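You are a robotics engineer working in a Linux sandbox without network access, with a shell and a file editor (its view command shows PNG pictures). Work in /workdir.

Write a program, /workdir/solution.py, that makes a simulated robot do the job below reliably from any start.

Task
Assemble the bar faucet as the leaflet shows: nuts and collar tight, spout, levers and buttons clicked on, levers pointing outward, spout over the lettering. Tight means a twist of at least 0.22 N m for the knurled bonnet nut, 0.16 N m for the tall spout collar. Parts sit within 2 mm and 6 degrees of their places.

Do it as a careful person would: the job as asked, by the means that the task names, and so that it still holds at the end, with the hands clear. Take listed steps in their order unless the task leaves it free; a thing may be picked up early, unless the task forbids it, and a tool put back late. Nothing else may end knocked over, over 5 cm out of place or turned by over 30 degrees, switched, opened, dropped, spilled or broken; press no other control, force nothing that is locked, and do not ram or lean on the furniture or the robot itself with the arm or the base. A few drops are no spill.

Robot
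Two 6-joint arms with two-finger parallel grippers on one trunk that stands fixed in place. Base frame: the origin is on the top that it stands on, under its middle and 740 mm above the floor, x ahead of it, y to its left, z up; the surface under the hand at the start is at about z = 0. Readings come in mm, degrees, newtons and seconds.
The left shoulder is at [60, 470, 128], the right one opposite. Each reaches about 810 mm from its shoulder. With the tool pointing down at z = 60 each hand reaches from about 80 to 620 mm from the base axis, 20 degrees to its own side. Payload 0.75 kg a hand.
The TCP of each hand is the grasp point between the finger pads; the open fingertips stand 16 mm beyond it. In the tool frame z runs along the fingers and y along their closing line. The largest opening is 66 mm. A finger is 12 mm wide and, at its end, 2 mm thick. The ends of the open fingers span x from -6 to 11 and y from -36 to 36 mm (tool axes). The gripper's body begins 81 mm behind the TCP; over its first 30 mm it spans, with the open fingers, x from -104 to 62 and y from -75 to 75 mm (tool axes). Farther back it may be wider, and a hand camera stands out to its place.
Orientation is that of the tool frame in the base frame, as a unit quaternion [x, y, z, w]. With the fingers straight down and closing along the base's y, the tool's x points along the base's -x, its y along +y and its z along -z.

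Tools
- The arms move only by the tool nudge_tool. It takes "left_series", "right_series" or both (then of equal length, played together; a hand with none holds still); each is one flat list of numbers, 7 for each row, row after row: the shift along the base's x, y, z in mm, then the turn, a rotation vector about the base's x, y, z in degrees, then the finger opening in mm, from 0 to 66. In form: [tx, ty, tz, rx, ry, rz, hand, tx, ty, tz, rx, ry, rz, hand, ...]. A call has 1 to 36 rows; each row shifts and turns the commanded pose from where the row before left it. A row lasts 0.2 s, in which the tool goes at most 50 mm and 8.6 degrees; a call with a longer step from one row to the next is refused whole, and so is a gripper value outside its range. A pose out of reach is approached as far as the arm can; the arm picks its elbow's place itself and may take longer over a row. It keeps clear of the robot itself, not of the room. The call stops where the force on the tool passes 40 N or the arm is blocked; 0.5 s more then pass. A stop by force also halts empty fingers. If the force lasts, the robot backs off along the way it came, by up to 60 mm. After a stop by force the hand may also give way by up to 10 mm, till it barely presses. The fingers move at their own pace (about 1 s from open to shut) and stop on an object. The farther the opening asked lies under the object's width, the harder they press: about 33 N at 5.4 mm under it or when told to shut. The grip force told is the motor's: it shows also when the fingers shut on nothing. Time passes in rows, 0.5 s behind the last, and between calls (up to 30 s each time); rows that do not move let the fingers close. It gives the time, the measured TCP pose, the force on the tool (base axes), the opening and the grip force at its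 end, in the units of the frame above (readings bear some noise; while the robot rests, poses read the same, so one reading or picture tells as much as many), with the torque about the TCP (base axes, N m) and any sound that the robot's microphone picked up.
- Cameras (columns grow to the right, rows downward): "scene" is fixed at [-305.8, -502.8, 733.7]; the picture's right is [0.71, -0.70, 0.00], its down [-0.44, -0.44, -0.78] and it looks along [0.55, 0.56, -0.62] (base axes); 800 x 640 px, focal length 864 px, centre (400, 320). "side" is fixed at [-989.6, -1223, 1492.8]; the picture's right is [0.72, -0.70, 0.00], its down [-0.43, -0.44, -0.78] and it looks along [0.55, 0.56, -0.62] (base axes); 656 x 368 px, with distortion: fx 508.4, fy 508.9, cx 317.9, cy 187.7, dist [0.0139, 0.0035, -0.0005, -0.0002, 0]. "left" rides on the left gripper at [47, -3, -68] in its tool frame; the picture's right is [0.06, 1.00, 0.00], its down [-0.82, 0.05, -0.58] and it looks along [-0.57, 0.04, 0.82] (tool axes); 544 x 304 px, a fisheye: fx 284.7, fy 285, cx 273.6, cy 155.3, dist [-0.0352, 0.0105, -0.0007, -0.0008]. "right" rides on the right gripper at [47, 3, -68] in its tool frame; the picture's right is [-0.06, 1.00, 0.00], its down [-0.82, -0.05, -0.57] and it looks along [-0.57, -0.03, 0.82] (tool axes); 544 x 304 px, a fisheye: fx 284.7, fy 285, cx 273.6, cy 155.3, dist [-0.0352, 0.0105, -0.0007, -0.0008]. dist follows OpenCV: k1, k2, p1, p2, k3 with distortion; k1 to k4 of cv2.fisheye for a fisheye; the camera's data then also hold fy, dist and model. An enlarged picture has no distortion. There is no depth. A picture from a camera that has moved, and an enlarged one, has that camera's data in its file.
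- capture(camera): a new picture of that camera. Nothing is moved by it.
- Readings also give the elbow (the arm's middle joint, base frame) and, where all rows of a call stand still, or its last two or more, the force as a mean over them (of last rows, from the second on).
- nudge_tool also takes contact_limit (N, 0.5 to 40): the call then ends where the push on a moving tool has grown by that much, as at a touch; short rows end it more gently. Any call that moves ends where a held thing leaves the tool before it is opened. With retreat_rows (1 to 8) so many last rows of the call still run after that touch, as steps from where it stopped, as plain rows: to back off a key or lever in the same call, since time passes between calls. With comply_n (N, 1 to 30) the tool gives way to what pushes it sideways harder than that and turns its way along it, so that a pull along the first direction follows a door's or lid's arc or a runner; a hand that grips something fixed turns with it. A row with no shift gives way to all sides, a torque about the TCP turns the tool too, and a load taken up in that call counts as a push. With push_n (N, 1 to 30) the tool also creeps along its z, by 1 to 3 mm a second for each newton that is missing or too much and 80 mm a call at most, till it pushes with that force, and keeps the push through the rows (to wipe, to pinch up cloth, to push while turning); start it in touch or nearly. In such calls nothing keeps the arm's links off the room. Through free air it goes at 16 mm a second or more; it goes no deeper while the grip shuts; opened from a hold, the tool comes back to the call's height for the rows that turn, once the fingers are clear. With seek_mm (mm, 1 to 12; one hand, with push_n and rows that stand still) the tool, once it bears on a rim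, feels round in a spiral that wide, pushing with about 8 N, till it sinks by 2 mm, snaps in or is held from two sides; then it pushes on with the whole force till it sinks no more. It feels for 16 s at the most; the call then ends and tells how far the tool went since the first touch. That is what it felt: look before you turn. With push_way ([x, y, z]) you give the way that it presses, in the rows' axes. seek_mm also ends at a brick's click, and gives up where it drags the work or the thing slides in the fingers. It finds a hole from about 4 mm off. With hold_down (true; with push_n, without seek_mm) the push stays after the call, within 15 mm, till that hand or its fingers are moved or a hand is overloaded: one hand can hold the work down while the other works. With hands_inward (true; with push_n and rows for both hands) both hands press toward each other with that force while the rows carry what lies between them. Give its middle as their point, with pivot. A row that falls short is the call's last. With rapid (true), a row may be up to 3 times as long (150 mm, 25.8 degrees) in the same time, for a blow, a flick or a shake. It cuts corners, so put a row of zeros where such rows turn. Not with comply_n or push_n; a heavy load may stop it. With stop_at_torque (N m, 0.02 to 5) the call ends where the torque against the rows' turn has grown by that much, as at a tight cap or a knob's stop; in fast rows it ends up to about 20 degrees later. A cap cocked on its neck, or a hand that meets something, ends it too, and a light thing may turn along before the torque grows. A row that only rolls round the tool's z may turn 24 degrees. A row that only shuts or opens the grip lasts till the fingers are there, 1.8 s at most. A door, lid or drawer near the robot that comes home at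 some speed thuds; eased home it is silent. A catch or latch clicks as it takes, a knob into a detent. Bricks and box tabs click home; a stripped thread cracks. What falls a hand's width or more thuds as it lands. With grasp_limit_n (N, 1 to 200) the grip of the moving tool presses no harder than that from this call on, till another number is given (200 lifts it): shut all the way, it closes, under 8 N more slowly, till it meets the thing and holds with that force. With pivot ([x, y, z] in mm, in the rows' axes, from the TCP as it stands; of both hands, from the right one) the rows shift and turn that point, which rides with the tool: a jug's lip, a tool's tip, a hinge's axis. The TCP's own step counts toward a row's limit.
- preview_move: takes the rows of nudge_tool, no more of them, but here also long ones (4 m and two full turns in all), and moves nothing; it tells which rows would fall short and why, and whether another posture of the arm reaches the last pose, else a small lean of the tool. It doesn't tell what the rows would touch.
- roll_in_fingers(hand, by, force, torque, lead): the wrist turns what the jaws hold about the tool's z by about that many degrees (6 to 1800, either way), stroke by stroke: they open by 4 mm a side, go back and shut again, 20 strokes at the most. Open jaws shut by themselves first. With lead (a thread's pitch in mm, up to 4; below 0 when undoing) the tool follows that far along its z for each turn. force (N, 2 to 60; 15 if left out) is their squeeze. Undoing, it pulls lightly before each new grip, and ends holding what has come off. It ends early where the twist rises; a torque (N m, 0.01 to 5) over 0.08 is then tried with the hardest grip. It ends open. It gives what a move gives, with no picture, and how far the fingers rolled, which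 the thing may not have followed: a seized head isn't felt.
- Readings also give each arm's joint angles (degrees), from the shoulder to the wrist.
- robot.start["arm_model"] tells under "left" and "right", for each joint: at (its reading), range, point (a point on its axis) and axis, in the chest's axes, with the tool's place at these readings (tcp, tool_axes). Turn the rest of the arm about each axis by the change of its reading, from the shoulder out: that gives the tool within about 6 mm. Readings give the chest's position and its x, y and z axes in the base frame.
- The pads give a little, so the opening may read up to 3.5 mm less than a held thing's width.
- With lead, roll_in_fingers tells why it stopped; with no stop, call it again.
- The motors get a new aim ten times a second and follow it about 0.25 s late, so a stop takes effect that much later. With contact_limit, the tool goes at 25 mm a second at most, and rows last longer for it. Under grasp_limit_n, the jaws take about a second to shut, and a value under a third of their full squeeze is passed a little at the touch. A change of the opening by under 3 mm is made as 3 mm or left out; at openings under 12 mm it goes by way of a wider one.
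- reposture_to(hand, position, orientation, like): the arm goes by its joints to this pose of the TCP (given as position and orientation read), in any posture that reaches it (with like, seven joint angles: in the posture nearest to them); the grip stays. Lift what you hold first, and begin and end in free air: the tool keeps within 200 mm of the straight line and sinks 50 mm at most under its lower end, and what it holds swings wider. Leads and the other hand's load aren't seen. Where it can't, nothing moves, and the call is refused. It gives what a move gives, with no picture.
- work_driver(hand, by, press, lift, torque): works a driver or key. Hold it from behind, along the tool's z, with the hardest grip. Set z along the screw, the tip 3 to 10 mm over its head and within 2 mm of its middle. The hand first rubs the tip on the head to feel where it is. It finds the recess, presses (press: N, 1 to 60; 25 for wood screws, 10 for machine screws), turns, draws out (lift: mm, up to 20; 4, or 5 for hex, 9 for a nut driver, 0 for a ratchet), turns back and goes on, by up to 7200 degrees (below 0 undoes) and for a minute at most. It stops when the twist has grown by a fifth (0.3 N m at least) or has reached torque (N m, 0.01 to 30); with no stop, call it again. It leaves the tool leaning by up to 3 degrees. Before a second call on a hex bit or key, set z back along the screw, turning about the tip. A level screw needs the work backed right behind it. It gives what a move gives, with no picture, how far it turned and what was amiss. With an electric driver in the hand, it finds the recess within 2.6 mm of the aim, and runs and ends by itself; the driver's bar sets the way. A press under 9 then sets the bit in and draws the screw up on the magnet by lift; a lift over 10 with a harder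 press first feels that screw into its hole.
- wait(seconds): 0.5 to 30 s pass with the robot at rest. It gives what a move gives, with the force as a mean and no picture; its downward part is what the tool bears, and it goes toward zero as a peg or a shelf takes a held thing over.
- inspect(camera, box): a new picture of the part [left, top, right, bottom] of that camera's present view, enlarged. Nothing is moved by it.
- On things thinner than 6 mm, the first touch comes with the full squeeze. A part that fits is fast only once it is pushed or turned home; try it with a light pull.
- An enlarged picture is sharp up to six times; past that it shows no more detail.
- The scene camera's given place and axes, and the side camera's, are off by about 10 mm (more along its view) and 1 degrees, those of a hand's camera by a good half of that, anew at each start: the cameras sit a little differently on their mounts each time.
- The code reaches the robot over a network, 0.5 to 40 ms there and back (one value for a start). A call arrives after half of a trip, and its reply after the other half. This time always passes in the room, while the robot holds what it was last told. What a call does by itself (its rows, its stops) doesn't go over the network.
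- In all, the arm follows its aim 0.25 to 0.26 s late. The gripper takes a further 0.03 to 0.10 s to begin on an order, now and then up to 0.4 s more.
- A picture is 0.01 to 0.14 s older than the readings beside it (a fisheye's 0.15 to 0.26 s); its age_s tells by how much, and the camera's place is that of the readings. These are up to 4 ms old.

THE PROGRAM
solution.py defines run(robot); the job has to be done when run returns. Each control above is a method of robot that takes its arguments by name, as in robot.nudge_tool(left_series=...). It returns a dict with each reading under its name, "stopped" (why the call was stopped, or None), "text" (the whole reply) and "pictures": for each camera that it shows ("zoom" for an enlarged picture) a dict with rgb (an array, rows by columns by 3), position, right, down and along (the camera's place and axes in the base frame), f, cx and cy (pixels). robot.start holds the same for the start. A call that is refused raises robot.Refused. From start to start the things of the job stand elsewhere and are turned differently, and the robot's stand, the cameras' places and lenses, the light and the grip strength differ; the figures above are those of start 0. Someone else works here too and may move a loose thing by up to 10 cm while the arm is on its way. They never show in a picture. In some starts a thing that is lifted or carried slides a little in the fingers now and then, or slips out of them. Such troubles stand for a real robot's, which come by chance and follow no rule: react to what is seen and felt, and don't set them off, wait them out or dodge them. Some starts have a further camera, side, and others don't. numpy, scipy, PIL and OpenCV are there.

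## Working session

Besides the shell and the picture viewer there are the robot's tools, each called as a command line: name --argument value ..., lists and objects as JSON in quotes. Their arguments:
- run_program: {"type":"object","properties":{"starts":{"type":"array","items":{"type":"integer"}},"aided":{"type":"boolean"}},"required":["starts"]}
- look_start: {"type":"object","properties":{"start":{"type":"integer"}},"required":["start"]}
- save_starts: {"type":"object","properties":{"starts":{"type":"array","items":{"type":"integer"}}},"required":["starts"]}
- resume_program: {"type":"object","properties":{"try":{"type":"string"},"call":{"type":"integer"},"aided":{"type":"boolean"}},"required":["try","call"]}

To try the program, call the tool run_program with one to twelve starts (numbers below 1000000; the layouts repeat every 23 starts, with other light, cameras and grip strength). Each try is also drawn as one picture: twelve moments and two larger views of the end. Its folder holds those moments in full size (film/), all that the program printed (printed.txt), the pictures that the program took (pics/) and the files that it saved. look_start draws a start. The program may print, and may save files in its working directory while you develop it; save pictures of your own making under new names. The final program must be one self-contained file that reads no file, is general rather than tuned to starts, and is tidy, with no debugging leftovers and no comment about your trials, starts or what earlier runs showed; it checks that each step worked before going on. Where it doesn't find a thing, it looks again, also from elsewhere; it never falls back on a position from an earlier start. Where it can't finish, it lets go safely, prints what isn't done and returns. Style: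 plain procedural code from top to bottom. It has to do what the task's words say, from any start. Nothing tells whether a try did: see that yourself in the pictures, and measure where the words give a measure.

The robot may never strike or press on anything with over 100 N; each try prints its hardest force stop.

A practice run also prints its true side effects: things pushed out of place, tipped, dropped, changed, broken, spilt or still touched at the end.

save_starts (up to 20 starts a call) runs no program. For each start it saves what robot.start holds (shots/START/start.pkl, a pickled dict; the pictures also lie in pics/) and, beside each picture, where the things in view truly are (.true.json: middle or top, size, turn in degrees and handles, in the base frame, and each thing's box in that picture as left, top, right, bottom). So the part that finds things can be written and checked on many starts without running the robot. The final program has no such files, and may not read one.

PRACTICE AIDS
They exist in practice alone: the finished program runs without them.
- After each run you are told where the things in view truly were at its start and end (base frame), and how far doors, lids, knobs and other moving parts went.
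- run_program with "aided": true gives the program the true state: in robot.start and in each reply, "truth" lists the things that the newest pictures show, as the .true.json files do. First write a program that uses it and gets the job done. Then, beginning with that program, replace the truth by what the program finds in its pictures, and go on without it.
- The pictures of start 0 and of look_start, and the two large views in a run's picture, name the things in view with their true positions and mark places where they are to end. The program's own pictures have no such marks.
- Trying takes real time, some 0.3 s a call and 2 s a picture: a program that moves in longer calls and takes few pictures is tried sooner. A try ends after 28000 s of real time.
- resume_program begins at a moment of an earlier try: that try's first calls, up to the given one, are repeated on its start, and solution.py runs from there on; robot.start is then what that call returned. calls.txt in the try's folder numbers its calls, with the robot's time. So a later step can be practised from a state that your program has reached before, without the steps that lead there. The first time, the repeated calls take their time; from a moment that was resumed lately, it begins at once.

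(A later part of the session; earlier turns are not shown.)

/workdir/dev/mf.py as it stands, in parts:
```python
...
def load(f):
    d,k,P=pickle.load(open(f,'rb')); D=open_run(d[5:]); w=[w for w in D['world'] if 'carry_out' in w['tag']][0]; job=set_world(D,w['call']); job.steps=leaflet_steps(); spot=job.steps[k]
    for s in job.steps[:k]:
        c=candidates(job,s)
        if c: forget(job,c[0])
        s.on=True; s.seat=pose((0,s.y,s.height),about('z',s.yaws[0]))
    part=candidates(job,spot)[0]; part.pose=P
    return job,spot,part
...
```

View /workdir/m0.png

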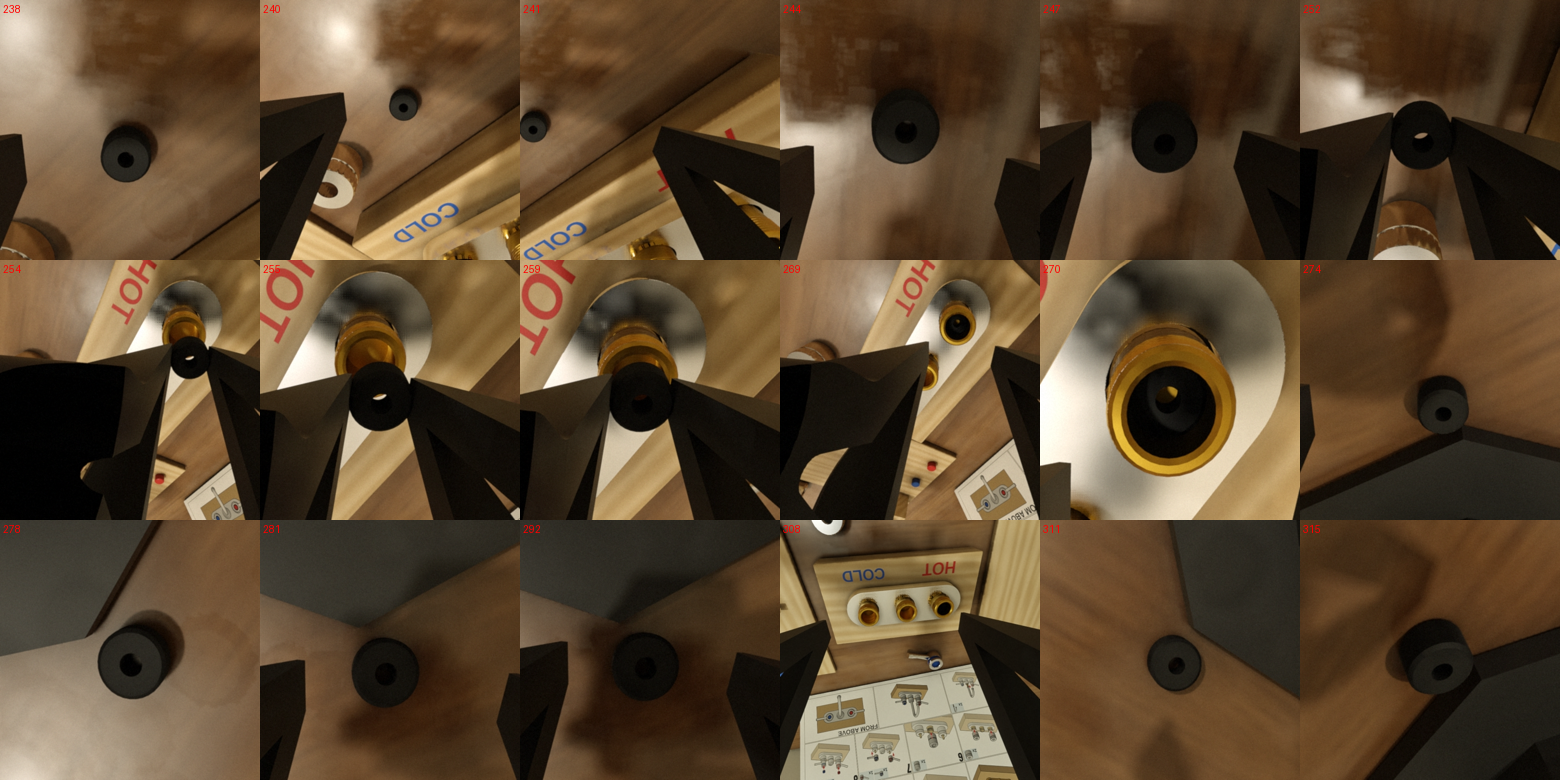

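```bash
cd /workdir && for s in 4 27 50 234 257 303 326 349; do ls -d runs/*_start$s 2>/dev/null; done; for d in $(ls -d runs/*_start{234,257,303,326,349,50} 2>/dev/null); do echo == $d; cat $d/printed.txt | head -8; done; cat lg; cat dev/tj.py; cat dev/harness.py
```

```text
runs/028_start4
runs/031_start4
runs/032_start4
runs/035_start4
runs/037_start27
runs/038_start50
runs/042_start234
runs/044_start234
runs/043_start257
runs/045_start303
runs/046_start326
runs/048_start349
== runs/038_start50
The faucet is assembled.
calls 967 pics 340 real 1847 cpu 210
== runs/042_start234
Trouble: there is no room to mount the cover as it is held
Trouble: the fingers cannot get at the nut
Trouble: the button does not go on
The faucet is assembled.
== runs/043_start257
Trouble: the cartridge is no longer there
The faucet is assembled.
== runs/044_start234
The faucet is assembled.
calls 975 pics 339 real 2112 cpu 229
== runs/045_start303
#917 leve-1: the right arm cannot reach there
#1001 leve-1: the right arm cannot reach there
#1083 leve-1: the right arm cannot reach there
The faucet is assembled.
calls 1317 pics 424 real 3242 cpu 283
== runs/046_start326
#214 seal1: the seal is no longer there
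#958 butt1: there is no room to grip the button
#1213 spou0: the spout slipped out of the fingers
The faucet is assembled.
calls 1245 pics 437 real 2106 cpu 280
== runs/048_start349
#290 seal-1: the fingers cannot get at the seal
#327 seal-1: the fingers cannot get at the seal
The faucet is assembled.
calls 1103 pics 354 real 2350 cpu 245
#!/bin/bash
# ./lg run first last : the trace between two calls, without routine lines
awk -v a=$2 -v b=$3 '{n=substr($1,2)+0; if($1!~/^#/) n=last; last=n; if(n>=a&&n<=b) print}' /workdir/runs/$1/log.txt | grep -v -E "identify at.*None|-> find [0-9]| lift | fetch |bring_over (left|right)|leave_on|put_on" | sed -e 's/  */ /g; s/\[ /[/g; s/ cpu 0\.[0-9]//' | cut -c1-${4:-170}
exec(open('dev/off.py').read())
D=open_run(sys.argv[1]); a,b=int(sys.argv[2]),int(sys.argv[3]); job=set_world(D,a)
for m in D['move']:
    if a<=m['call']<=b:
        job.body=[v for v in D['views'] if v['call']<=m['call']][-1]['body']
        side='left' if 'left_series' in m['args'] else 'right'; arm=job.arms[side=='right']; rows=np.reshape(m['args'][side+'_series'],(-1,7))
        read(arm,m['reply']); T=inverse(job.body)@tool_pose(arm)
        print(m['call'],side[0],m['tag'][-20:].ljust(20),'n%d'%len(rows),rows[:,:6].sum(0).round(0),'tip',apply(T,FINGERTIP).round(1),'tilt %.0f'%angle_between(T[:3,2],-UP),'w%.0f'%arm.width,np.round(m['reply'][side+'_ft_force']),'el %.0f'%(arm.joints[2]/DEGREE),m['reply'].get('heard') or '',m['reply']['stopped'] and 'STOP' or '')

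# ======== dev harness
import pickle, time as _time, os, traceback
LOG=Record(calls=0,views=0,pics=0,stack=[],t0=_time.time(),reply=None,out=open('log.txt','w'),rec=open('log.pkl','wb'),job=None,step='')
np.set_printoptions(precision=1,suppress=True,linewidth=200)
_plain=('left_','right_','time_s','chest','head pan','left joints','right joints','stops so')
def say(*a): print('#%d v%d'%(LOG.calls,LOG.views),' '*len(LOG.stack),*a,file=LOG.out,flush=True)
def _rec(kind,**d): pickle.dump((kind,d),LOG.rec); LOG.rec.flush()
def _tag(): return LOG.step+':'+'/'.join(LOG.stack[-2:])
def _spy(robot):
    def wrap(name):
        f=getattr(robot,name)
        def g(**k):
            r=f(**k); LOG.calls+=1
            if name in('capture','inspect'): LOG.pics+=1
            elif name!='preview_move':
                LOG.reply=r
                odd=[l for l in r['text'].split('\n') if l and not l.startswith(_plain+('hardest press',))]
                if odd: say('!!',' | '.join(odd).replace('; the commanded pose is now the measured one','')[:200])
                _rec('move',call=LOG.calls,tag=_tag(),args={a:b for a,b in k.items()},reply={a:b for a,b in r.items() if a not in('pictures','text')})
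            return r
        return g
    return Record(start=robot.start,Refused=robot.Refused,**{n:wrap(n) for n in('nudge_tool','capture','inspect','preview_move','roll_in_fingers','wait','reposture_to')})
_make_view=make_view
def make_view(arm,picture):
    v=_make_view(arm,picture); v.index=LOG.views; LOG.views+=1
    _rec('view',tag=_tag(),call=LOG.calls,n=LOG.pics,side=arm.side,width=arm.width,joints=arm.joints,offsets=arm.offsets,mount=arm.mount,shift=arm.shift,table=arm.table,body=arm.job.body,pic={k:x for k,x in picture.items() if k!='rgb'})
    return v
_fit=fit
def _mname(model): return next((k for k,m in [*MODELS.items(),*HELD_MODELS.items()] if m is model),'BARE' if model is BARE_BODY else None)
def fit(views,model,guess,cov,*a,**k):
    t=_time.process_time(); f=_fit(views,model,guess,cov,*a,**k)
    _rec('fit',tag=_tag(),views=[v.index for v in views],model=_mname(model) or model,guess=guess,cov=cov,found=f,cpu=_time.process_time()-t)
    if LOG.stack and LOG.stack[-1] not in('identify','find_spout','examine','calibrate'):
        say('fit',_mname(model) or 'asm',f and '%.2f n%d moved %s'%(f.score,f.count,twist_between(guess,f.pose)/np.repeat([1,DEGREE],3)))
    return f
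def _pose(P): return '%s tilt %.0f yaw %.0f'%(P[:3,3],angle_between(P[:3,2],UP),np.degrees(np.arctan2(P[1,0],P[0,0])))
def _brief(x):
    if isinstance(x,Record):
        if hasattr(x,'side'): return x.side
        if hasattr(x,'entry'): return '<%s %d>'%(x.kind,round(x.y/50))
        if hasattr(x,'kind'): return '(%s %s %s m%.1f)'%(x.colour or '',x.kind,_pose(x.pose),getattr(x,'merit',0))
        if hasattr(x,'opening'): return 'grip %s sl%d open %d'%(x.pose[:3,3],x.slant,x.opening)
        if hasattr(x,'grip'): return 'plan %s cost %.0f slant %.0f place %s'%(x.arm.side,getattr(x,'cost',-1),x.grip.slant,x.place is not None and _pose(x.place))
        return ''
    if isinstance(x,np.ndarray): return _pose(x) if x.shape==(4,4) else str(x) if x.size<7 else ''
    if isinstance(x,(list,tuple)): return '['+' '.join(_brief(y) for y in x[:6])+']'
    return '%.1f'%x if isinstance(x,float) else str(x)
def _world(job): return dict(wall=job.wall,body=job.body,loose=[Record(**vars(p)) for p in job.loose],slabs=job.slabs,fixtures=job.fixtures,leaflet=getattr(job,'leaflet',None),steps=job.steps,
    arms=[{k:v for k,v in vars(a).items() if k not in('job','lens')} for a in job.arms])
def _trace(name,after=None,enter=True):
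    f=globals().get(name)
    if f is None: return
    def g(*a,**k):
        if name=='carry_out': LOG.step='%s%d'%(a[1].kind[:4],round(a[1].y/50))
        if name in('set_up','carry_out'): LOG.job=a[0]
        if name in('carry_out','plan_for','recover','finish'): _rec('world',tag=_tag()+'>'+name,call=LOG.calls,**_world(LOG.job))
        if enter: say(name,*map(_brief,a))
        LOG.stack.append(name); t=_time.process_time()
        try: r=f(*a,**k)
        finally: LOG.stack.pop()
        if after: say('->',name,after(r,*a),'cpu %.1f'%(_time.process_time()-t))
        return r
    globals()[name]=g
def _arm(arm): return 'w %.1f tq %s'%(arm.width,arm.torques)
for _n in 'set_up carry_out fetch lift put_on_anew turn_straight set_down put_on bring_over leave_on check screw_down click_on take_again recover regain_body finish put_away free_hand stand_over push_in turn_over'.split(): _trace(_n)
_res=lambda r,*a:_brief(r)
_trace('calibrate',_res); _trace('find_spout',lambda r,job,*a:_brief(job.loose)+' boards '+' '.join(_pose(s.pose) for s in a[1]))
_trace('survey',lambda r,job:''.join('\n      '+_brief(p) for p in sorted(job.loose,key=lambda p:p.kind)))
_trace('scan',enter=False); _trace('identify',lambda r,job,view,place,*a:'at %s %s'%(place[:2],_brief(r)),False)
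_trace('examine',_res); _trace('plan_for',_res,False); _trace('find',lambda r,*a:len(r),False)
_trace('take_hold',lambda r,arm,*a:_arm(arm)); _trace('watch_spout',lambda r,arm:'%s %s z %s at %s'%(r,arm.held.in_hand[:3,3],arm.held.in_hand[:3,2]*10,_pose(held_at(arm))),False); _trace('sight_held',lambda r,arm:'%s %s z %s'%(r,arm.held.in_hand[:3,3],arm.held.in_hand[:3,2]*10),False)
_trace('sight_through_cover',lambda r,arm:_pose(arm.job.body),False); _trace('sight_part',enter=False); _trace('sight_body',lambda r,arm:_pose(arm.job.body),False)
_trace('bring_over',lambda r,arm,spot:_pose(held_at(arm)),False)
_trace('sink',lambda r,arm,*a:str(r)+' '+_pose(held_at(arm))+' '+_arm(arm),False)
_trace('stroke',lambda r,arm,spot:'%s turned %.0f'%(r,spot.turned),False); _trace('press_home',lambda r,arm:'%s tip %s'%(arm.job.clicked,apply(inverse(arm.job.body)@tool_pose(arm),FINGERTIP)),False)
_trace('check_part',_res,False); _trace('check_seal',_res,False)
_route=route
def route(arm,end):
    path=_route(arm,end); tree,hand=obstacles(arm.job),hand_balls(max(arm.width,arm.opening),arm.held)
    r=[min(clearance(arm,tree,j,hand)) for j in [arm.joints+arm.offsets]+path]
    if min(r)<min(r[0],r[-1],8)-3: say('tight route %.0f %.0f %.0f'%(r[0],min(r),r[-1]))
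    return path
def succeeds(n,*a): return any(_once(*a) for _ in range(n))
def _once(action,*arguments):
    try: action(*arguments)
    except Exception as trouble:
        say('TROUBLE',traceback.format_exc() if not isinstance(trouble,RuntimeError) else '%s @ %s'%(trouble,'/'.join(f.name for f in traceback.extract_tb(trouble.__traceback__) if f.name not in('g','need','_once'))))
        print('#%d %s: %s'%(LOG.calls,LOG.step,repr(trouble) if not isinstance(trouble,RuntimeError) else trouble)); LOG.troubles=getattr(LOG,'troubles',0)+1
        if LOG.troubles>globals().get('MAX_TROUBLES',14): raise KeyboardInterrupt
        return False
    return True
_run=run
def run(robot):
    _rec('start',start=robot.start)
    try: (globals().get('experiment') or _run)(_spy(robot))
    except (Exception,KeyboardInterrupt): print(traceback.format_exc()[-300:])
    finally:
        if LOG.job: _rec('world',tag='end',call=LOG.calls,**_world(LOG.job))
        print('calls',LOG.calls,'pics',LOG.pics,'real %.0f'%(_time.time()-LOG.t0),'cpu %.0f'%_time.process_time())
```

```bash
cd /workdir && sed -n 290,330p src/70_handle.py; cat src/90_run.py | sed -n 1,60p; python - <<'E'
import json,glob,os
fs=sorted(glob.glob('runs/050_start372/pics/*_zoom.json'))
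for f in fs:
    n=int(os.path.basename(f)[:3])
    if n>480:
        j=json.load(open(f)); print(n,j['position'],[round(a,2) for a in j['along']],[round(a,2) for a in j['right']],round(j['f']))
E
```

```text
        if sum(better.slant == grip.slant for better, _ in options[:rank]) < 4:
            place = handover_place(arm, part, inverse(grip.pose), spot)
            if place is not None:
                return Record(arm=arm, grip=grip, place=place)
    return direct


def fetch(job, spot):
    """Get the part for a spot into a hand that can mount it."""
    for _ in range(5):
        parts = find(job, spot)
        for part in parts:
            plan = plan_for(part, spot, job.arms)
            if plan:
                break
        arm = plan.arm if plan else nearest_arm(job, middle_of(part))
        part = examine(arm, part)
        plan = plan_for(part, spot, [arm]) or plan_for(part, spot, job.arms)
        if not plan:
            lose(job, part, f"there is no room to grip the {part.kind}")
        if plan.arm is not arm:
            continue
        take_hold(arm, part, plan.grip)
        lift(arm)
        if plan.place is None and part.kind != "spout" and mounting_way(arm, spot, part, part.in_hand)[0] > 110:
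            plan.place = handover_place(arm, part, part.in_hand, spot)
        if plan.place is None:
            return arm
        set_down(arm, plan.place)
    need(False, f"the {spot.kind} could not be brought into reach")

# ---------------------------------------------------------------- the job

ATTEMPTS = 12


def set_up(job):
    """Calibrate both arms on the tap body, and survey the table."""
    seen = []
    for arm in job.arms:
        make_way_for(arm)
        seen.append(calibrate(arm))
    agreed = np.mean(seen, 0)
    job.body = body_at(*agreed)
    for arm, body in zip(job.arms, seen):
        rebase(arm, body, agreed)
    survey(job)


def turn_over(job, spot, seen):
    """Take off a button that will not click; from now on it counts as being upside down."""
    arm = take_again(job, spot, seen)
    spot.on = False
    lift(arm)
    arm.held.in_hand = arm.held.in_hand @ UPSIDE_DOWN
    need(False, "the button does not click that way up")


def carry_out(job, spot):
    """Put a part on its spot, set it straight and make it fast, looking at it after each of these."""
    arm = next((arm for arm in job.arms if arm.held), None)
    if not spot.on:
        arm = arm or fetch(job, spot)
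        put_on(arm, spot)
    for _ in range(6):
        seen = check(job, spot, arm)
        fast = spot.tight if spot.kind in TIGHT else job.clicked
        if fast and spot.kind == "lever":
            return need(not askew(spot, seen, 6), "the lever has clicked on askew")
        if fast and not askew(spot, seen, 3.5) or seated(spot, seen) and spot.kind in ("cover", "seal", "cartridge"):
            return
        if seen is None:
            spot.on, job.lost_at = False, apply(job.body, spot.seat[:3, 3])
            need(False, f"the {spot.kind} is not on its spot")
        if spot.kind == "seal":
            arm = push_in(job, spot)
        elif not seated(spot, seen):
            arm = take_again(job, spot, seen)
            put_on_anew(arm, spot)
        elif askew(spot, seen, 3) or spot.kind == "spout":
            arm = take_again(job, spot, seen)
            turn_straight(arm, spot)
        elif spot.kind == "button" and spot.presses > 1 and slant_of(seen) < COCKED:
            turn_over(job, spot, seen)
        else:
            arm = screw_down(job, spot) if spot.kind in TIGHT else click_on(job, spot)
    need(False, f"the {spot.kind} does not come home")


def free_hand(arm):
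493 [211.2, -5.3, 303.8] [0.62, -0.07, -0.78] [0.28, 0.95, 0.14] 411
496 [143.8, 378.0, 201.1] [0.3, 0.33, -0.89] [-0.55, 0.83, 0.12] 1127
499 [265.4, 344.7, 112.8] [-0.66, 0.52, -0.54] [-0.73, -0.6, 0.32] 1191
503 [170.4, 423.1, 134.7] [0.15, 0.0, -0.99] [-0.09, 1.0, -0.01] 951
514 [169.7, 423.7, 134.2] [0.15, 0.0, -0.99] [-0.09, 1.0, -0.01] 949
529 [212.6, -9.0, 301.3] [0.63, -0.04, -0.78] [0.23, 0.97, 0.13] 404
533 [145.5, 375.2, 196.6] [0.29, 0.34, -0.89] [-0.55, 0.83, 0.13] 1106
536 [264.7, 348.2, 114.5] [-0.66, 0.52, -0.54] [-0.73, -0.6, 0.32] 1176
539 [167.2, 423.4, 134.4] [0.15, -0.06, -0.99] [0.42, 0.91, 0.01] 957
550 [166.8, 423.5, 134.1] [0.15, -0.06, -0.99] [0.42, 0.91, 0.0] 953
566 [226.1, -80.8, 292.5] [0.56, 0.39, -0.73] [-0.52, 0.85, 0.05] 404
569 [145.1, 378.3, 202.7] [0.3, 0.33, -0.89] [-0.55, 0.83, 0.12] 1130
572 [264.8, 345.8, 111.6] [-0.66, 0.52, -0.54] [-0.73, -0.6, 0.31] 1186
575 [170.6, 423.3, 134.0] [0.15, 0.01, -0.99] [-0.09, 1.0, -0.01] 952
587 [169.5, 423.7, 133.6] [0.15, 0.01, -0.99] [-0.09, 1.0, -0.01] 942
602 [211.8, -12.2, 299.3] [0.63, -0.03, -0.78] [0.2, 0.97, 0.12] 402
605 [148.1, 377.5, 198.4] [0.29, 0.33, -0.9] [-0.55, 0.82, 0.12] 1096
608 [264.8, 346.8, 111.5] [-0.66, 0.52, -0.54] [-0.73, -0.6, 0.32] 1165
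612 [167.1, 423.4, 135.8] [0.15, -0.07, -0.99] [0.42, 0.91, -0.0] 973
623 [166.6, 423.6, 135.4] [0.14, -0.07, -0.99] [0.42, 0.91, -0.0] 970
638 [207.3, -28.8, 296.8] [0.65, 0.07, -0.76] [0.03, 0.99, 0.12] 404
641 [142.2, 377.8, 199.7] [0.3, 0.33, -0.89] [-0.55, 0.83, 0.12] 1113
645 [263.9, 346.4, 111.0] [-0.66, 0.53, -0.54] [-0.74, -0.6, 0.32] 1157
648 [172.2, 424.4, 135.2] [0.14, -0.0, -0.99] [-0.1, 1.0, -0.02] 959
659 [171.4, 424.4, 133.5] [0.14, -0.0, -0.99] [-0.1, 1.0, -0.02] 944
674 [214.6, -61.3, 293.7] [0.62, 0.26, -0.74] [-0.31, 0.95, 0.08] 406
677 [146.7, 377.0, 200.1] [0.3, 0.33, -0.89] [-0.55, 0.82, 0.12] 1114
681 [264.0, 346.3, 111.4] [-0.66, 0.52, -0.54] [-0.73, -0.6, 0.32] 1165
684 [167.4, 423.1, 135.5] [0.14, -0.06, -0.99] [0.42, 0.91, 0.0] 965
695 [166.4, 423.3, 134.5] [0.15, -0.06, -0.99] [0.42, 0.91, 0.0] 957
710 [260.1, -111.7, 292.9] [0.36, 0.59, -0.72] [-0.87, 0.5, -0.02] 408
```

```bash
cd /workdir && ./lg 048_start349 258 372 210; python dev/tj.py 048_start349 262 365 | cut -c1-170
```

```text
#258 v141 fit asm 0.67 n402 moved [0.3 0.4 -0.2 -0. -0. 0.1]
#258 v141 -> sight_body [323.5 14.1 71.5] tilt 0 yaw -2
#259 v142 -> check_seal [0. 0. -21.] tilt 0 yaw 105
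#259 v142 carry_out <seal -1>
#259 v142 -> plan_for plan left cost -1 slant 30 place [185. 15. 4.5] tilt 0 yaw -120 cpu 2.5
#259 v142 examine left ( seal [171. 435.2 4.3] tilt 1 yaw 0 m2.1)
#261 v143 -> identify at [171. 435.2] ( seal [169.5 431.6 6.5] tilt 1 yaw 0 m2.7)
#266 v146 fit seal 0.60 n76 moved [0.6 -0. -1.8 -0.3 0.8 0. ]
#266 v146 -> examine ( seal [169.6 431.9 4.2] tilt 2 yaw -0 m2.7) cpu 2.5
#266 v146 -> plan_for plan left cost -1 slant 30 place [185. 15. 4.5] tilt 0 yaw -120
#266 v146 take_hold left ( seal [169.6 431.9 4.2] tilt 2 yaw -0 m2.7) grip [8.9 -0. 12.2] sl30 open 38
#269 v147 fit seal 0.72 n60 moved [0.5 -0.7 1.3 0.1 -0.2 -0. ]
#270 v147 !! left hand out of reach, approached as far as the arm can: row 1 (row 1: the arm would meet the robot's body; short by 10.0 mm and 3.0 degrees)
#271 v147 !! left hand out of reach, approached as far as the arm can: row 1 (row 1: the arm would meet the robot's body; short by 8.0 mm and 2.0 degrees)
#272 v147 !! left hand out of reach, approached as far as the arm can: row 1 (row 1: the arm would meet the robot's body; short by 8.0 mm and 2.0 degrees)
#273 v147 !! left hand out of reach, approached as far as the arm can: row 1 (row 1: the arm would meet the robot's body; short by 8.0 mm and 2.0 degrees)
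#274 v147 !! left hand out of reach, approached as far as the arm can: row 1 (row 1: the arm would meet the robot's body; short by 8.0 mm and 2.0 degrees)
#275 v147 !! left hand out of reach, approached as far as the arm can: row 1 (row 1: the arm would meet the robot's body; short by 8.0 mm and 2.0 degrees)
#276 v147 !! left hand out of reach, approached as far as the arm can: row 1 (row 1: the arm would meet the robot's body; short by 9.0 mm and 2.0 degrees)
#277 v147 !! left hand out of reach, approached as far as the arm can: row 1 (row 1: the arm would meet the robot's body; short by 8.0 mm and 2.0 degrees)
#278 v147 !! left hand out of reach, approached as far as the arm can: row 1 (row 1: the arm would meet the robot's body; short by 8.0 mm and 2.0 degrees)
#279 v147 !! left hand out of reach, approached as far as the arm can: row 1 (row 1: the arm would meet the robot's body; short by 7.0 mm and 2.0 degrees)
#280 v148 fit seal 0.72 n60 moved [-0.3 0.2 0.3 0.3 -0.3 -0. ]
#281 v148 !! left hand out of reach, approached as far as the arm can: row 1 (row 1: the arm would meet the robot's body; short by 8.0 mm and 2.0 degrees)
#282 v148 !! left hand out of reach, approached as far as the arm can: row 1 (row 1: the arm would meet the robot's body; short by 8.0 mm and 2.0 degrees)
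#283 v148 !! left hand out of reach, approached as far as the arm can: row 1 (row 1: the arm would meet the robot's body; short by 9.0 mm and 2.0 degrees)
#284 v148 !! left hand out of reach, approached as far as the arm can: row 1 (row 1: the arm would meet the robot's body; short by 8.0 mm and 2.0 degrees)
#285 v148 !! left hand out of reach, approached as far as the arm can: row 1 (row 1: the arm would meet the robot's body; short by 8.0 mm and 2.0 degrees)
#286 v148 !! left hand out of reach, approached as far as the arm can: row 1 (row 1: the arm would meet the robot's body; short by 8.0 mm and 2.0 degrees)
#287 v148 !! left hand out of reach, approached as far as the arm can: row 1 (row 1: the arm would meet the robot's body; short by 7.0 mm and 2.0 degrees)
#288 v148 !! left hand out of reach, approached as far as the arm can: row 1 (row 1: the arm would meet the robot's body; short by 8.0 mm and 2.0 degrees)
#289 v148 !! left hand out of reach, approached as far as the arm can: row 1 (row 1: the arm would meet the robot's body; short by 9.0 mm and 2.0 degrees)
#290 v148 !! left hand out of reach, approached as far as the arm can: row 1 (row 1: the arm would meet the robot's body; short by 8.0 mm and 2.0 degrees)
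#290 v148 TROUBLE the fingers cannot get at the seal @ carry_out/fetch/take_hold
#290 v148 recover <seal -1>
#290 v148 free_hand left
#291 v148 free_hand right
#291 v148 regain_body right
#295 v150 fit asm 0.66 n555 moved [-0.3 -0.6 0.4 0. -0.2 0.1]
#295 v150 carry_out <seal -1>
#295 v150 -> plan_for plan left cost 83 slant 15 place False cpu 2.6
#295 v150 examine left ( seal [169.9 431.4 5.6] tilt 1 yaw -0 m2.7)
#298 v151 -> identify at [169.9 431.4] ( seal [169.4 431.5 5.9] tilt 1 yaw -0 m2.6)
#303 v154 fit seal 0.62 n74 moved [0.8 -0.1 -0.1 -0.5 0.3 0. ]
#303 v154 -> examine ( seal [170. 431.7 5.3] tilt 1 yaw -0 m2.6) cpu 2.6
#303 v154 -> plan_for plan left cost 86 slant 15 place False
#303 v154 take_hold left ( seal [170. 431.7 5.3] tilt 1 yaw -0 m2.6) grip [5.5 -3.1 14. ] sl15 open 38
#306 v155 fit seal 0.65 n69 moved [-0.6 -0.7 0.7 -0.3 -0.4 0. ]
#307 v155 !! left hand out of reach, approached as far as the arm can: row 1 (row 1: the arm would meet the robot's body; short by 7.0 mm and 1.0 degrees)
#308 v155 !! left hand out of reach, approached as far as the arm can: row 1 (row 1: the arm would meet the robot's body; short by 8.0 mm and 2.0 degrees)
#309 v155 !! left hand out of reach, approached as far as the arm can: row 1 (row 1: the arm would meet the robot's body; short by 8.0 mm and 2.0 degrees)
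#310 v155 !! left hand out of reach, approached as far as the arm can: row 1 (row 1: the arm would meet the robot's body; short by 8.0 mm and 2.0 degrees)
#311 v155 !! left hand out of reach, approached as far as the arm can: row 1 (row 1: the arm would meet the robot's body; short by 8.0 mm and 2.0 degrees)
#312 v155 !! left hand out of reach, approached as far as the arm can: row 1 (row 1: the arm would meet the robot's body; short by 8.0 mm and 2.0 degrees)
#313 v155 !! left hand out of reach, approached as far as the arm can: row 1 (row 1: the arm would meet the robot's body; short by 8.0 mm and 2.0 degrees)
#314 v155 !! left hand out of reach, approached as far as the arm can: row 1 (row 1: the arm would meet the robot's body; short by 8.0 mm and 2.0 degrees)
#315 v155 !! left hand out of reach, approached as far as the arm can: row 1 (row 1: the arm would meet the robot's body; short by 8.0 mm and 2.0 degrees)
#316 v155 !! left hand out of reach, approached as far as the arm can: row 1 (row 1: the arm would meet the robot's body; short by 8.0 mm and 2.0 degrees)
#317 v156 fit seal 0.59 n69 moved [0.2 0.2 0.2 0.4 -0. -0. ]
#318 v156 !! left hand out of reach, approached as far as the arm can: row 1 (row 1: the arm would meet the robot's body; short by 8.0 mm and 2.0 degrees)
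#319 v156 !! left hand out of reach, approached as far as the arm can: row 1 (row 1: the arm would meet the robot's body; short by 8.0 mm and 2.0 degrees)
#320 v156 !! left hand out of reach, approached as far as the arm can: row 1 (row 1: the arm would meet the robot's body; short by 8.0 mm and 2.0 degrees)
#321 v156 !! left hand out of reach, approached as far as the arm can: row 1 (row 1: the arm would meet the robot's body; short by 7.0 mm and 2.0 degrees)
#322 v156 !! left hand out of reach, approached as far as the arm can: row 1 (row 1: the arm would meet the robot's body; short by 7.0 mm and 2.0 degrees)
#323 v156 !! left hand out of reach, approached as far as the arm can: row 1 (row 1: the arm would meet the robot's body; short by 8.0 mm and 2.0 degrees)
#324 v156 !! left hand out of reach, approached as far as the arm can: row 1 (row 1: the arm would meet the robot's body; short by 8.0 mm and 2.0 degrees)
#325 v156 !! left hand out of reach, approached as far as the arm can: row 1 (row 1: the arm would meet the robot's body; short by 7.0 mm and 1.0 degrees)
#326 v156 !! left hand out of reach, approached as far as the arm can: row 1 (row 1: the arm would meet the robot's body; short by 6.0 mm and 1.0 degrees)
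#327 v156 !! left hand out of reach, approached as far as the arm can: row 1 (row 1: the arm would meet the robot's body; short by 7.0 mm and 1.0 degrees)
#327 v156 TROUBLE the fingers cannot get at the seal @ carry_out/fetch/take_hold
#327 v156 recover <seal -1>
#327 v156 free_hand left
#328 v156 free_hand right
#328 v156 regain_body right
#332 v158 fit asm 0.67 n550 moved [-0.3 -0.1 0. -0. -0.1 0. ]
#332 v158 carry_out <seal -1>
#332 v158 -> plan_for plan left cost -1 slant 30 place [185. 15. 4.5] tilt 0 yaw -120 cpu 2.7
#332 v158 examine left ( seal [169.5 431.2 6.3] tilt 0 yaw -0 m2.6)
#335 v159 -> identify at [169.5 431.2] ( seal [169.2 431.8 5.6] tilt 1 yaw 0 m3.0)
#340 v162 fit seal 0.64 n74 moved [0.9 -0.3 0.2 -0.2 0. 0. ]
#340 v162 -> examine ( seal [169.9 431.7 5.4] tilt 1 yaw 0 m3.0) cpu 2.7
#340 v162 -> plan_for plan left cost -1 slant 30 place [185. 15. 4.5] tilt 0 yaw -120
#340 v162 take_hold left ( seal [169.9 431.7 5.4] tilt 1 yaw 0 m3.0) grip [8.9 0. 12. ] sl30 open 38
#343 v163 fit seal 0.76 n65 moved [-0. -0.5 0.2 0.3 -1. -0. ]
#344 v163 !! left hand out of reach, approached as far as the arm can: row 1 (row 1: the arm would meet the robot's body; short by 5.0 mm and 1.0 degrees)
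#345 v163 !! left hand out of reach, approached as far as the arm can: row 2 (row 2: the arm would meet the robot's body; short by 4.0 mm and 0.0 degrees)
#346 v163 !! left hand out of reach, approached as far as the arm can: row 1 (row 1: the arm would meet the robot's body; short by 4.0 mm and 0.0 degrees)
#347 v163 !! left hand out of reach, approached as far as the arm can: row 1 (row 1: the arm would meet the robot's body; short by 4.0 mm and 0.0 degrees)
#348 v163 !! left hand out of reach, approached as far as the arm can: row 1 (row 1: the arm would meet the robot's body; short by 4.0 mm and 0.0 degrees)
#349 v163 !! left hand out of reach, approached as far as the arm can: row 1 (row 1: the arm would meet the robot's body; short by 4.0 mm and 0.0 degrees)
#353 v164 fit seal 0.76 n64 moved [0.3 -0.2 -0.4 -0.1 -0.5 -0. ]
#356 v164 -> take_hold w 16.8 tq [-0.2 -1.1 1.8 0. -0. -0. ]
#358 v165 fit seal 0.69 n48 moved [0.1 0.1 -0.3 -0.2 -0.3 -0.2]
#358 v165 -> sight_held True [2.1 0.1 14.9] z [5.1 0. -8.6]
#358 v165 set_down left [185. 15. 4.5] tilt 0 yaw -120
#360 v166 fit seal 0.76 n48 moved [-0.1 -0. -0.1 -0. 0.2 -0.1]
#360 v166 -> sight_held True [2. 0.1 15. ] z [5.1 0.1 -8.6]
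#366 v166 -> plan_for plan right cost 14 slant 0 place False cpu 3.3
#366 v166 examine right ( seal [185.2 15.6 4.5] tilt 0 yaw -120 m3.0)
#369 v167 -> identify at [185.2 15.6] ( seal [186.6 18.2 5. ] tilt 0 yaw -120 m2.5)
#370 v168 -> examine ( seal [186.6 18.2 5. ] tilt 0 yaw -120 m2.5) cpu 1.2
#370 v168 -> plan_for plan right cost 14 slant 0 place False cpu 2.3
#370 v168 take_hold right ( seal [186.6 18.2 5. ] tilt 0 yaw -120 m2.5) grip [-3.2 -0.9 15.3] sl0 open 38
#372 v169 fit seal 0.66 n71 moved [-0.3 0.2 0.2 -0.3 0.1 0. ]
264 l seal-1:fetch/examine n36 [ 173.  -48. -100.   44.    8.  114.] tip [  4.8 350.4 -16.5] tilt 29 w66 [15. -6. -3.] el 105  
265 l seal-1:fetch/examine n8 [-127.   47.   -7.    0.   -0.    0.] tip [-123.1  393.6  -16.4] tilt 29 w66 [12. -6. -2.] el 135  
267 l al-1:fetch/take_hold n36 [ 112.  -25.   -9.  -68.    4. -120.] tip [-19.8 370.8 -29.8] tilt 29 w38 [14. -5. -3.] el 112  
268 l al-1:fetch/take_hold n9 [-147.   46.   -9.    0.   -0.    0.] tip [-166.2  412.5  -30.3] tilt 29 w38 [13. -3. -3.] el 145  
270 l al-1:fetch/take_hold n5 [ -4.   1. -22.   1.   4.   0.] tip [-166.4  412.5  -30.4] tilt 29 w38 [12. -3. -3.] el 145  
271 l al-1:fetch/take_hold n5 [ -3.   1. -20.   0.   4.   0.] tip [-166.4  412.6  -30.4] tilt 29 w38 [11. -2. -3.] el 145  
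272 l al-1:fetch/take_hold n5 [ -3.   0. -20.   0.   4.   0.] tip [-166.5  412.6  -30.5] tilt 29 w38 [11. -2. -3.] el 145  
273 l al-1:fetch/take_hold n5 [ -3.   0. -20.   0.   4.   0.] tip [-166.7  412.7  -30.5] tilt 29 w38 [10. -3. -5.] el 145  
274 l al-1:fetch/take_hold n5 [ -3.   0. -21.   0.   4.   0.] tip [-166.7  412.7  -30.5] tilt 29 w38 [ 9. -2. -4.] el 145  
275 l al-1:fetch/take_hold n5 [ -3.   0. -20.   0.   4.   0.] tip [-166.7  412.6  -30.6] tilt 29 w38 [11. -3. -3.] el 145  
276 l al-1:fetch/take_hold n5 [ -3.   0. -20.   0.   4.   0.] tip [-166.8  412.6  -30.6] tilt 29 w38 [ 9. -3. -3.] el 145  
277 l al-1:fetch/take_hold n5 [ -3.   0. -20.   0.   4.   0.] tip [-166.9  412.7  -30.7] tilt 29 w38 [ 9. -2. -4.] el 145  
278 l al-1:fetch/take_hold n5 [ -3.   0. -20.   0.   4.   0.] tip [-167.   412.7  -30.7] tilt 29 w38 [ 8. -2. -3.] el 145  
279 l al-1:fetch/take_hold n5 [ -2.   0. -20.   0.   4.   0.] tip [-167.   412.7  -30.7] tilt 29 w38 [ 9. -3. -5.] el 145  
281 l al-1:fetch/take_hold n6 [ -3.   1. -26.   1.   4.   0.] tip [-167.   412.8  -30.7] tilt 29 w38 [ 8. -2. -4.] el 145  
282 l al-1:fetch/take_hold n6 [ -3.   1. -26.   1.   3.   0.] tip [-167.   412.8  -30.7] tilt 29 w38 [ 7. -2. -4.] el 145  
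283 l al-1:fetch/take_hold n6 [ -3.   1. -26.   1.   4.   0.] tip [-167.   412.8  -30.7] tilt 29 w38 [ 7. -2. -3.] el 145  
284 l al-1:fetch/take_hold n6 [ -3.   1. -26.   1.   3.   0.] tip [-167.1  412.8  -30.7] tilt 29 w38 [ 8. -1. -4.] el 145  
285 l al-1:fetch/take_hold n6 [ -3.   1. -26.   1.   4.   0.] tip [-167.1  412.8  -30.7] tilt 29 w38 [ 7. -3. -3.] el 145  
286 l al-1:fetch/take_hold n6 [ -3.   1. -26.   1.   3.   0.] tip [-167.1  412.8  -30.7] tilt 29 w38 [ 7. -1. -4.] el 145  
287 l al-1:fetch/take_hold n6 [ -3.   1. -26.   1.   3.   0.] tip [-167.1  412.9  -30.7] tilt 29 w38 [ 7. -2. -4.] el 145  
288 l al-1:fetch/take_hold n6 [ -3.   0. -26.   1.   3.   0.] tip [-167.2  412.9  -30.7] tilt 29 w38 [ 7. -2. -4.] el 145  
289 l al-1:fetch/take_hold n6 [ -3.   0. -26.   1.   4.   0.] tip [-167.2  412.9  -30.7] tilt 29 w38 [ 6. -2. -4.] el 145  
290 l al-1:fetch/take_hold n6 [ -3.   0. -26.   1.   3.   0.] tip [-167.2  412.9  -30.7] tilt 29 w38 [ 6. -1. -4.] el 145  
291 l -1:recover/free_hand n9 [28. -1. 54. -0. -1. -0.] tip [-141.2  413.4   20.4] tilt 28 w38 [  1.  -0. -10.] el 135  
292 l :recover/regain_body n23 [  37. -169.  166.   -3.  -25.   -1.] tip [-78.5 243.4 176.1] tilt 1 w38 [10. -9.  9.] el 99  
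293 r :recover/regain_body n13 [ -3. 257. -21.   9.  -4. -15.] tip [-69.  -16.3 151.5] tilt 9 w66 [ -7. -20.  -9.] el 53  
296 r seal-1:fetch/examine n14 [  -2. -263.   29.   -8.    2.   15.] tip [ -59.  -276.1  179.2] tilt 2 w66 [ 8. 11.  5.] el 98  
297 l seal-1:fetch/examine n11 [-78. 155. -97.   6.  12.  -0.] tip [-171.7  398.1   90.9] tilt 13 w66 [10. -8.  3.] el 133  
301 l seal-1:fetch/examine n36 [187. -80. -51.  24.  -1. 119.] tip [ 22.1 322.8  25.9] tilt 14 w66 [15. -7. -0.] el 106  
302 l seal-1:fetch/examine n9 [-145.   64.   -8.    0.    0.    0.] tip [-121.9  381.1   27.4] tilt 13 w66 [10. -6. -2.] el 137  
304 l al-1:fetch/take_hold n36 [ 159.  -41.  -59.  -23.    5. -144.] tip [ 31.3 351.6 -28.8] tilt 15 w38 [ 2. -3.  6.] el 109  
305 l al-1:fetch/take_hold n15 [-195.   68.    0.   -1.   -1.   -4.] tip [-162.8  414.7  -26.7] tilt 14 w38 [12. -4. -4.] el 151  
307 l al-1:fetch/take_hold n5 [ -4.  -0. -22.   1.   3.   0.] tip [-164.   414.6  -27.3] tilt 14 w38 [12. -2. -1.] el 151  
308 l al-1:fetch/take_hold n5 [ -4.   0. -22.   1.   3.  -0.] tip [-164.1  414.6  -27.4] tilt 14 w38 [12. -2. -2.] el 151  
309 l al-1:fetch/take_hold n5 [ -4.   0. -21.   1.   3.   0.] tip [-164.3  414.7  -27.5] tilt 14 w38 [10. -2. -1.] el 151  
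310 l al-1:fetch/take_hold n5 [ -4.  -0. -21.   1.   3.   0.] tip [-164.4  414.7  -27.6] tilt 14 w38 [10. -3. -2.] el 151  
311 l al-1:fetch/take_hold n5 [ -4.  -0. -21.   1.   3.   0.] tip [-164.6  414.5  -27.7] tilt 14 w38 [10. -2. -2.] el 151  
312 l al-1:fetch/take_hold n5 [ -4.   0. -21.   1.   3.   0.] tip [-164.7  414.6  -27.7] tilt 14 w38 [ 9. -3. -2.] el 151  
313 l al-1:fetch/take_hold n5 [ -3.   0. -21.   1.   3.   0.] tip [-164.7  414.6  -27.8] tilt 14 w38 [ 9. -2. -2.] el 151  
314 l al-1:fetch/take_hold n5 [ -3.  -0. -21.   1.   3.   0.] tip [-164.8  414.6  -27.8] tilt 14 w38 [ 8. -2. -3.] el 151  
315 l al-1:fetch/take_hold n5 [ -3.   0. -21.   1.   3.   0.] tip [-164.9  414.6  -27.8] tilt 14 w38 [ 7. -1. -3.] el 151  
316 l al-1:fetch/take_hold n5 [ -3.  -0. -21.   1.   3.   0.] tip [-165.   414.6  -27.9] tilt 14 w38 [ 8. -2. -3.] el 151  
318 l al-1:fetch/take_hold n6 [ -4.   0. -27.   2.   3.   1.] tip [-165.   414.6  -27.9] tilt 14 w38 [ 9. -2. -4.] el 151  
319 l al-1:fetch/take_hold n6 [ -4.   0. -27.   2.   3.   0.] tip [-165.1  414.6  -27.9] tilt 14 w38 [ 7. -2. -4.] el 151  
320 l al-1:fetch/take_hold n6 [ -4.   0. -26.   2.   3.   0.] tip [-165.1  414.6  -27.9] tilt 14 w38 [ 7. -2. -3.] el 151  
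321 l al-1:fetch/take_hold n6 [ -4.   0. -26.   2.   3.   0.] tip [-165.1  414.8  -27.7] tilt 14 w38 [ 6. -1. -2.] el 151  
322 l al-1:fetch/take_hold n6 [ -4.  -0. -26.   2.   3.   0.] tip [-165.1  414.9  -27.7] tilt 14 w38 [ 7. -2. -2.] el 151  
323 l al-1:fetch/take_hold n6 [ -4.  -0. -26.   2.   3.   0.] tip [-165.1  414.9  -27.7] tilt 14 w38 [ 6. -2. -3.] el 151  
324 l al-1:fetch/take_hold n6 [ -4.  -0. -26.   2.   3.   0.] tip [-165.2  414.9  -27.7] tilt 14 w38 [ 5. -2. -2.] el 151  
325 l al-1:fetch/take_hold n6 [ -4.  -0. -26.   2.   3.   0.] tip [-165.3  414.4  -27.8] tilt 14 w38 [3. 1. 2.] el 151  
326 l al-1:fetch/take_hold n6 [ -3.   0. -25.   1.   2.   0.] tip [-165.4  414.4  -27.8] tilt 14 w38 [3. 2. 1.] el 151  
327 l al-1:fetch/take_hold n6 [ -3.   0. -25.   1.   2.   0.] tip [-165.4  414.4  -27.8] tilt 14 w38 [ 3.  1. -0.] el 151  
328 l -1:recover/free_hand n9 [12. -8. 60. -1. -1. -1.] tip [-154.3  408.9   27.6] tilt 13 w38 [  3.  -2. -10.] el 142  
329 l :recover/regain_body n23 [  60. -158.  156.   -7.   -9.   29.] tip [-76.4 245.7 173.6] tilt 1 w38 [11. -9.  8.] el 99  
330 r :recover/regain_body n14 [  7. 277. -22.  10.  -2. -30.] tip [-63.5  -0.3 157.2] tilt 10 w66 [ -8. -22. -10.] el 46  
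333 r seal-1:fetch/examine n14 [  -6. -277.   23.  -10.    2.   30.] tip [ -60.  -276.   178.8] tilt 1 w66 [9. 9. 7.] el 98  
334 l seal-1:fetch/examine n20 [ -58.  178. -144.    4.    9.  -59.] tip [-151.8  426.3   41.9] tilt 13 w66 [10. -5.  4.] el 140  
338 l seal-1:fetch/examine n36 [174. -99. -12.  29.  -0. 152.] tip [ 28.4 329.   25.7] tilt 14 w66 [-6.  4.  0.] el 105  
339 l seal-1:fetch/examine n18 [-155.   61.    2.    4.   -2.   24.] tip [-126.3  381.7   28.6] tilt 12 w66 [11. -7. -2.] el 138  
341 l al-1:fetch/take_hold n36 [   5.   23.  -63.  -40.   16. -111.] tip [-132.9  406.1  -27.2] tilt 29 w38 [11. -4. -3.] el 138  
342 l al-1:fetch/take_hold n5 [-29.   9.  -2.   0.  -0.  -0.] tip [-162.2  415.1  -28.7] tilt 28 w38 [12. -4. -3.] el 144  
344 l al-1:fetch/take_hold n5 [ -7.  -1. -22.   0.   4.   1.] tip [-163.3  415.2  -30.4] tilt 28 w38 [-0. -2.  6.] el 145  
345 l al-1:fetch/take_hold n5 [ -3.  -1. -16.  -0.   2.   1.] tip [-162.6  415.6  -31.9] tilt 28 w38 [-0. -1.  7.] el 145  
346 l al-1:fetch/take_hold n5 [ -4.  -2. -15.  -0.   2.   1.] tip [-162.8  415.6  -32. ] tilt 28 w38 [ 0. -0.  7.] el 145  
347 l al-1:fetch/take_hold n5 [ -4.  -2. -15.  -0.   2.   1.] tip [-163.   415.6  -32.1] tilt 28 w38 [ 0. -0.  7.] el 145  
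348 l al-1:fetch/take_hold n5 [ -4.  -2. -15.  -0.   2.   1.] tip [-163.1  415.7  -32.2] tilt 28 w38 [-0. -0.  6.] el 145  
349 l al-1:fetch/take_hold n5 [ -4.  -2. -15.  -0.   2.   1.] tip [-163.2  415.7  -32.2] tilt 28 w38 [-1. -0.  7.] el 145  
350 l al-1:fetch/take_hold n5 [ -4.  -2. -15.  -0.   2.   1.] tip [-167.1  413.3  -47.5] tilt 30 w38 [ 1. -2.  9.] el 146  
351 l al-1:fetch/take_hold n3 [ 0. -1. -5.  0. -0. -0.] tip [-166.1  413.1  -52.2] tilt 30 w38 [1. 0. 8.] el 146  
352 l al-1:fetch/take_hold n2 [-0.  0. -3.  0. -0. -0.] tip [-165.5  412.4  -55.6] tilt 30 w38 [2. 1. 8.] el 146  
354 l al-1:fetch/take_hold n3 [-1.  2. -7.  0.  1.  1.] tip [-167.8  413.6  -62.5] tilt 30 w38 [ 2. -2.  8.] el 147  
355 l al-1:fetch/take_hold n2 [ 6. -2. -2. -0. -0. -0.] tip [-166.5  413.4  -65.6] tilt 31 w38 [-10.   4.   5.] el 146  
356 l al-1:fetch/take_hold n2 [0. 0. 0. 0. 0. 0.] tip [-166.   412.7  -66. ] tilt 31 w17 [-9.  3.  2.] el 146  
357 l seal-1:fetch/lift    n7 [ 1. -1. 41. -1. -2. -0.] tip [-166.2  412.3  -28.5] tilt 30 w17 [  1.  -0. -10.] el 144  
359 l eal-1:fetch/set_down n36 [ -19. -421.  -13.    0.   -4. -122.] tip [-139.4   -2.1  -41.1] tilt 31 w17 [-0. -4.  5.] el 56  
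361 l eal-1:fetch/set_down n4 [  2.   1. -10.  -0.   0.   1.] tip [-138.2   -1.1  -51.8] tilt 31 w17 [ 0. -4.  5.] el 56  
362 l eal-1:fetch/set_down n3 [ 1. -0. -5. -0.  0. -1.] tip [-137.8   -0.8  -57.8] tilt 31 w17 [-1. -7.  5.] el 58  
363 l eal-1:fetch/set_down n3 [ 0. -0. -7. -0. -0.  0.] tip [-137.4   -1.1  -63. ] tilt 31 w17 [-1. -2.  5.] el 58  
364 l eal-1:fetch/set_down n2 [-2. -1. -4. -0. -0. -0.] tip [-137.1   -0.5  -67.1] tilt 31 w17 [  2. -22.  12.] el 59  
365 l eal-1:fetch/set_down n2 [0. 0. 0. 0. 0. 0.] tip [-136.4   -1.   -67.4] tilt 31 w29 [-0.  2.  6.] el 59  
```

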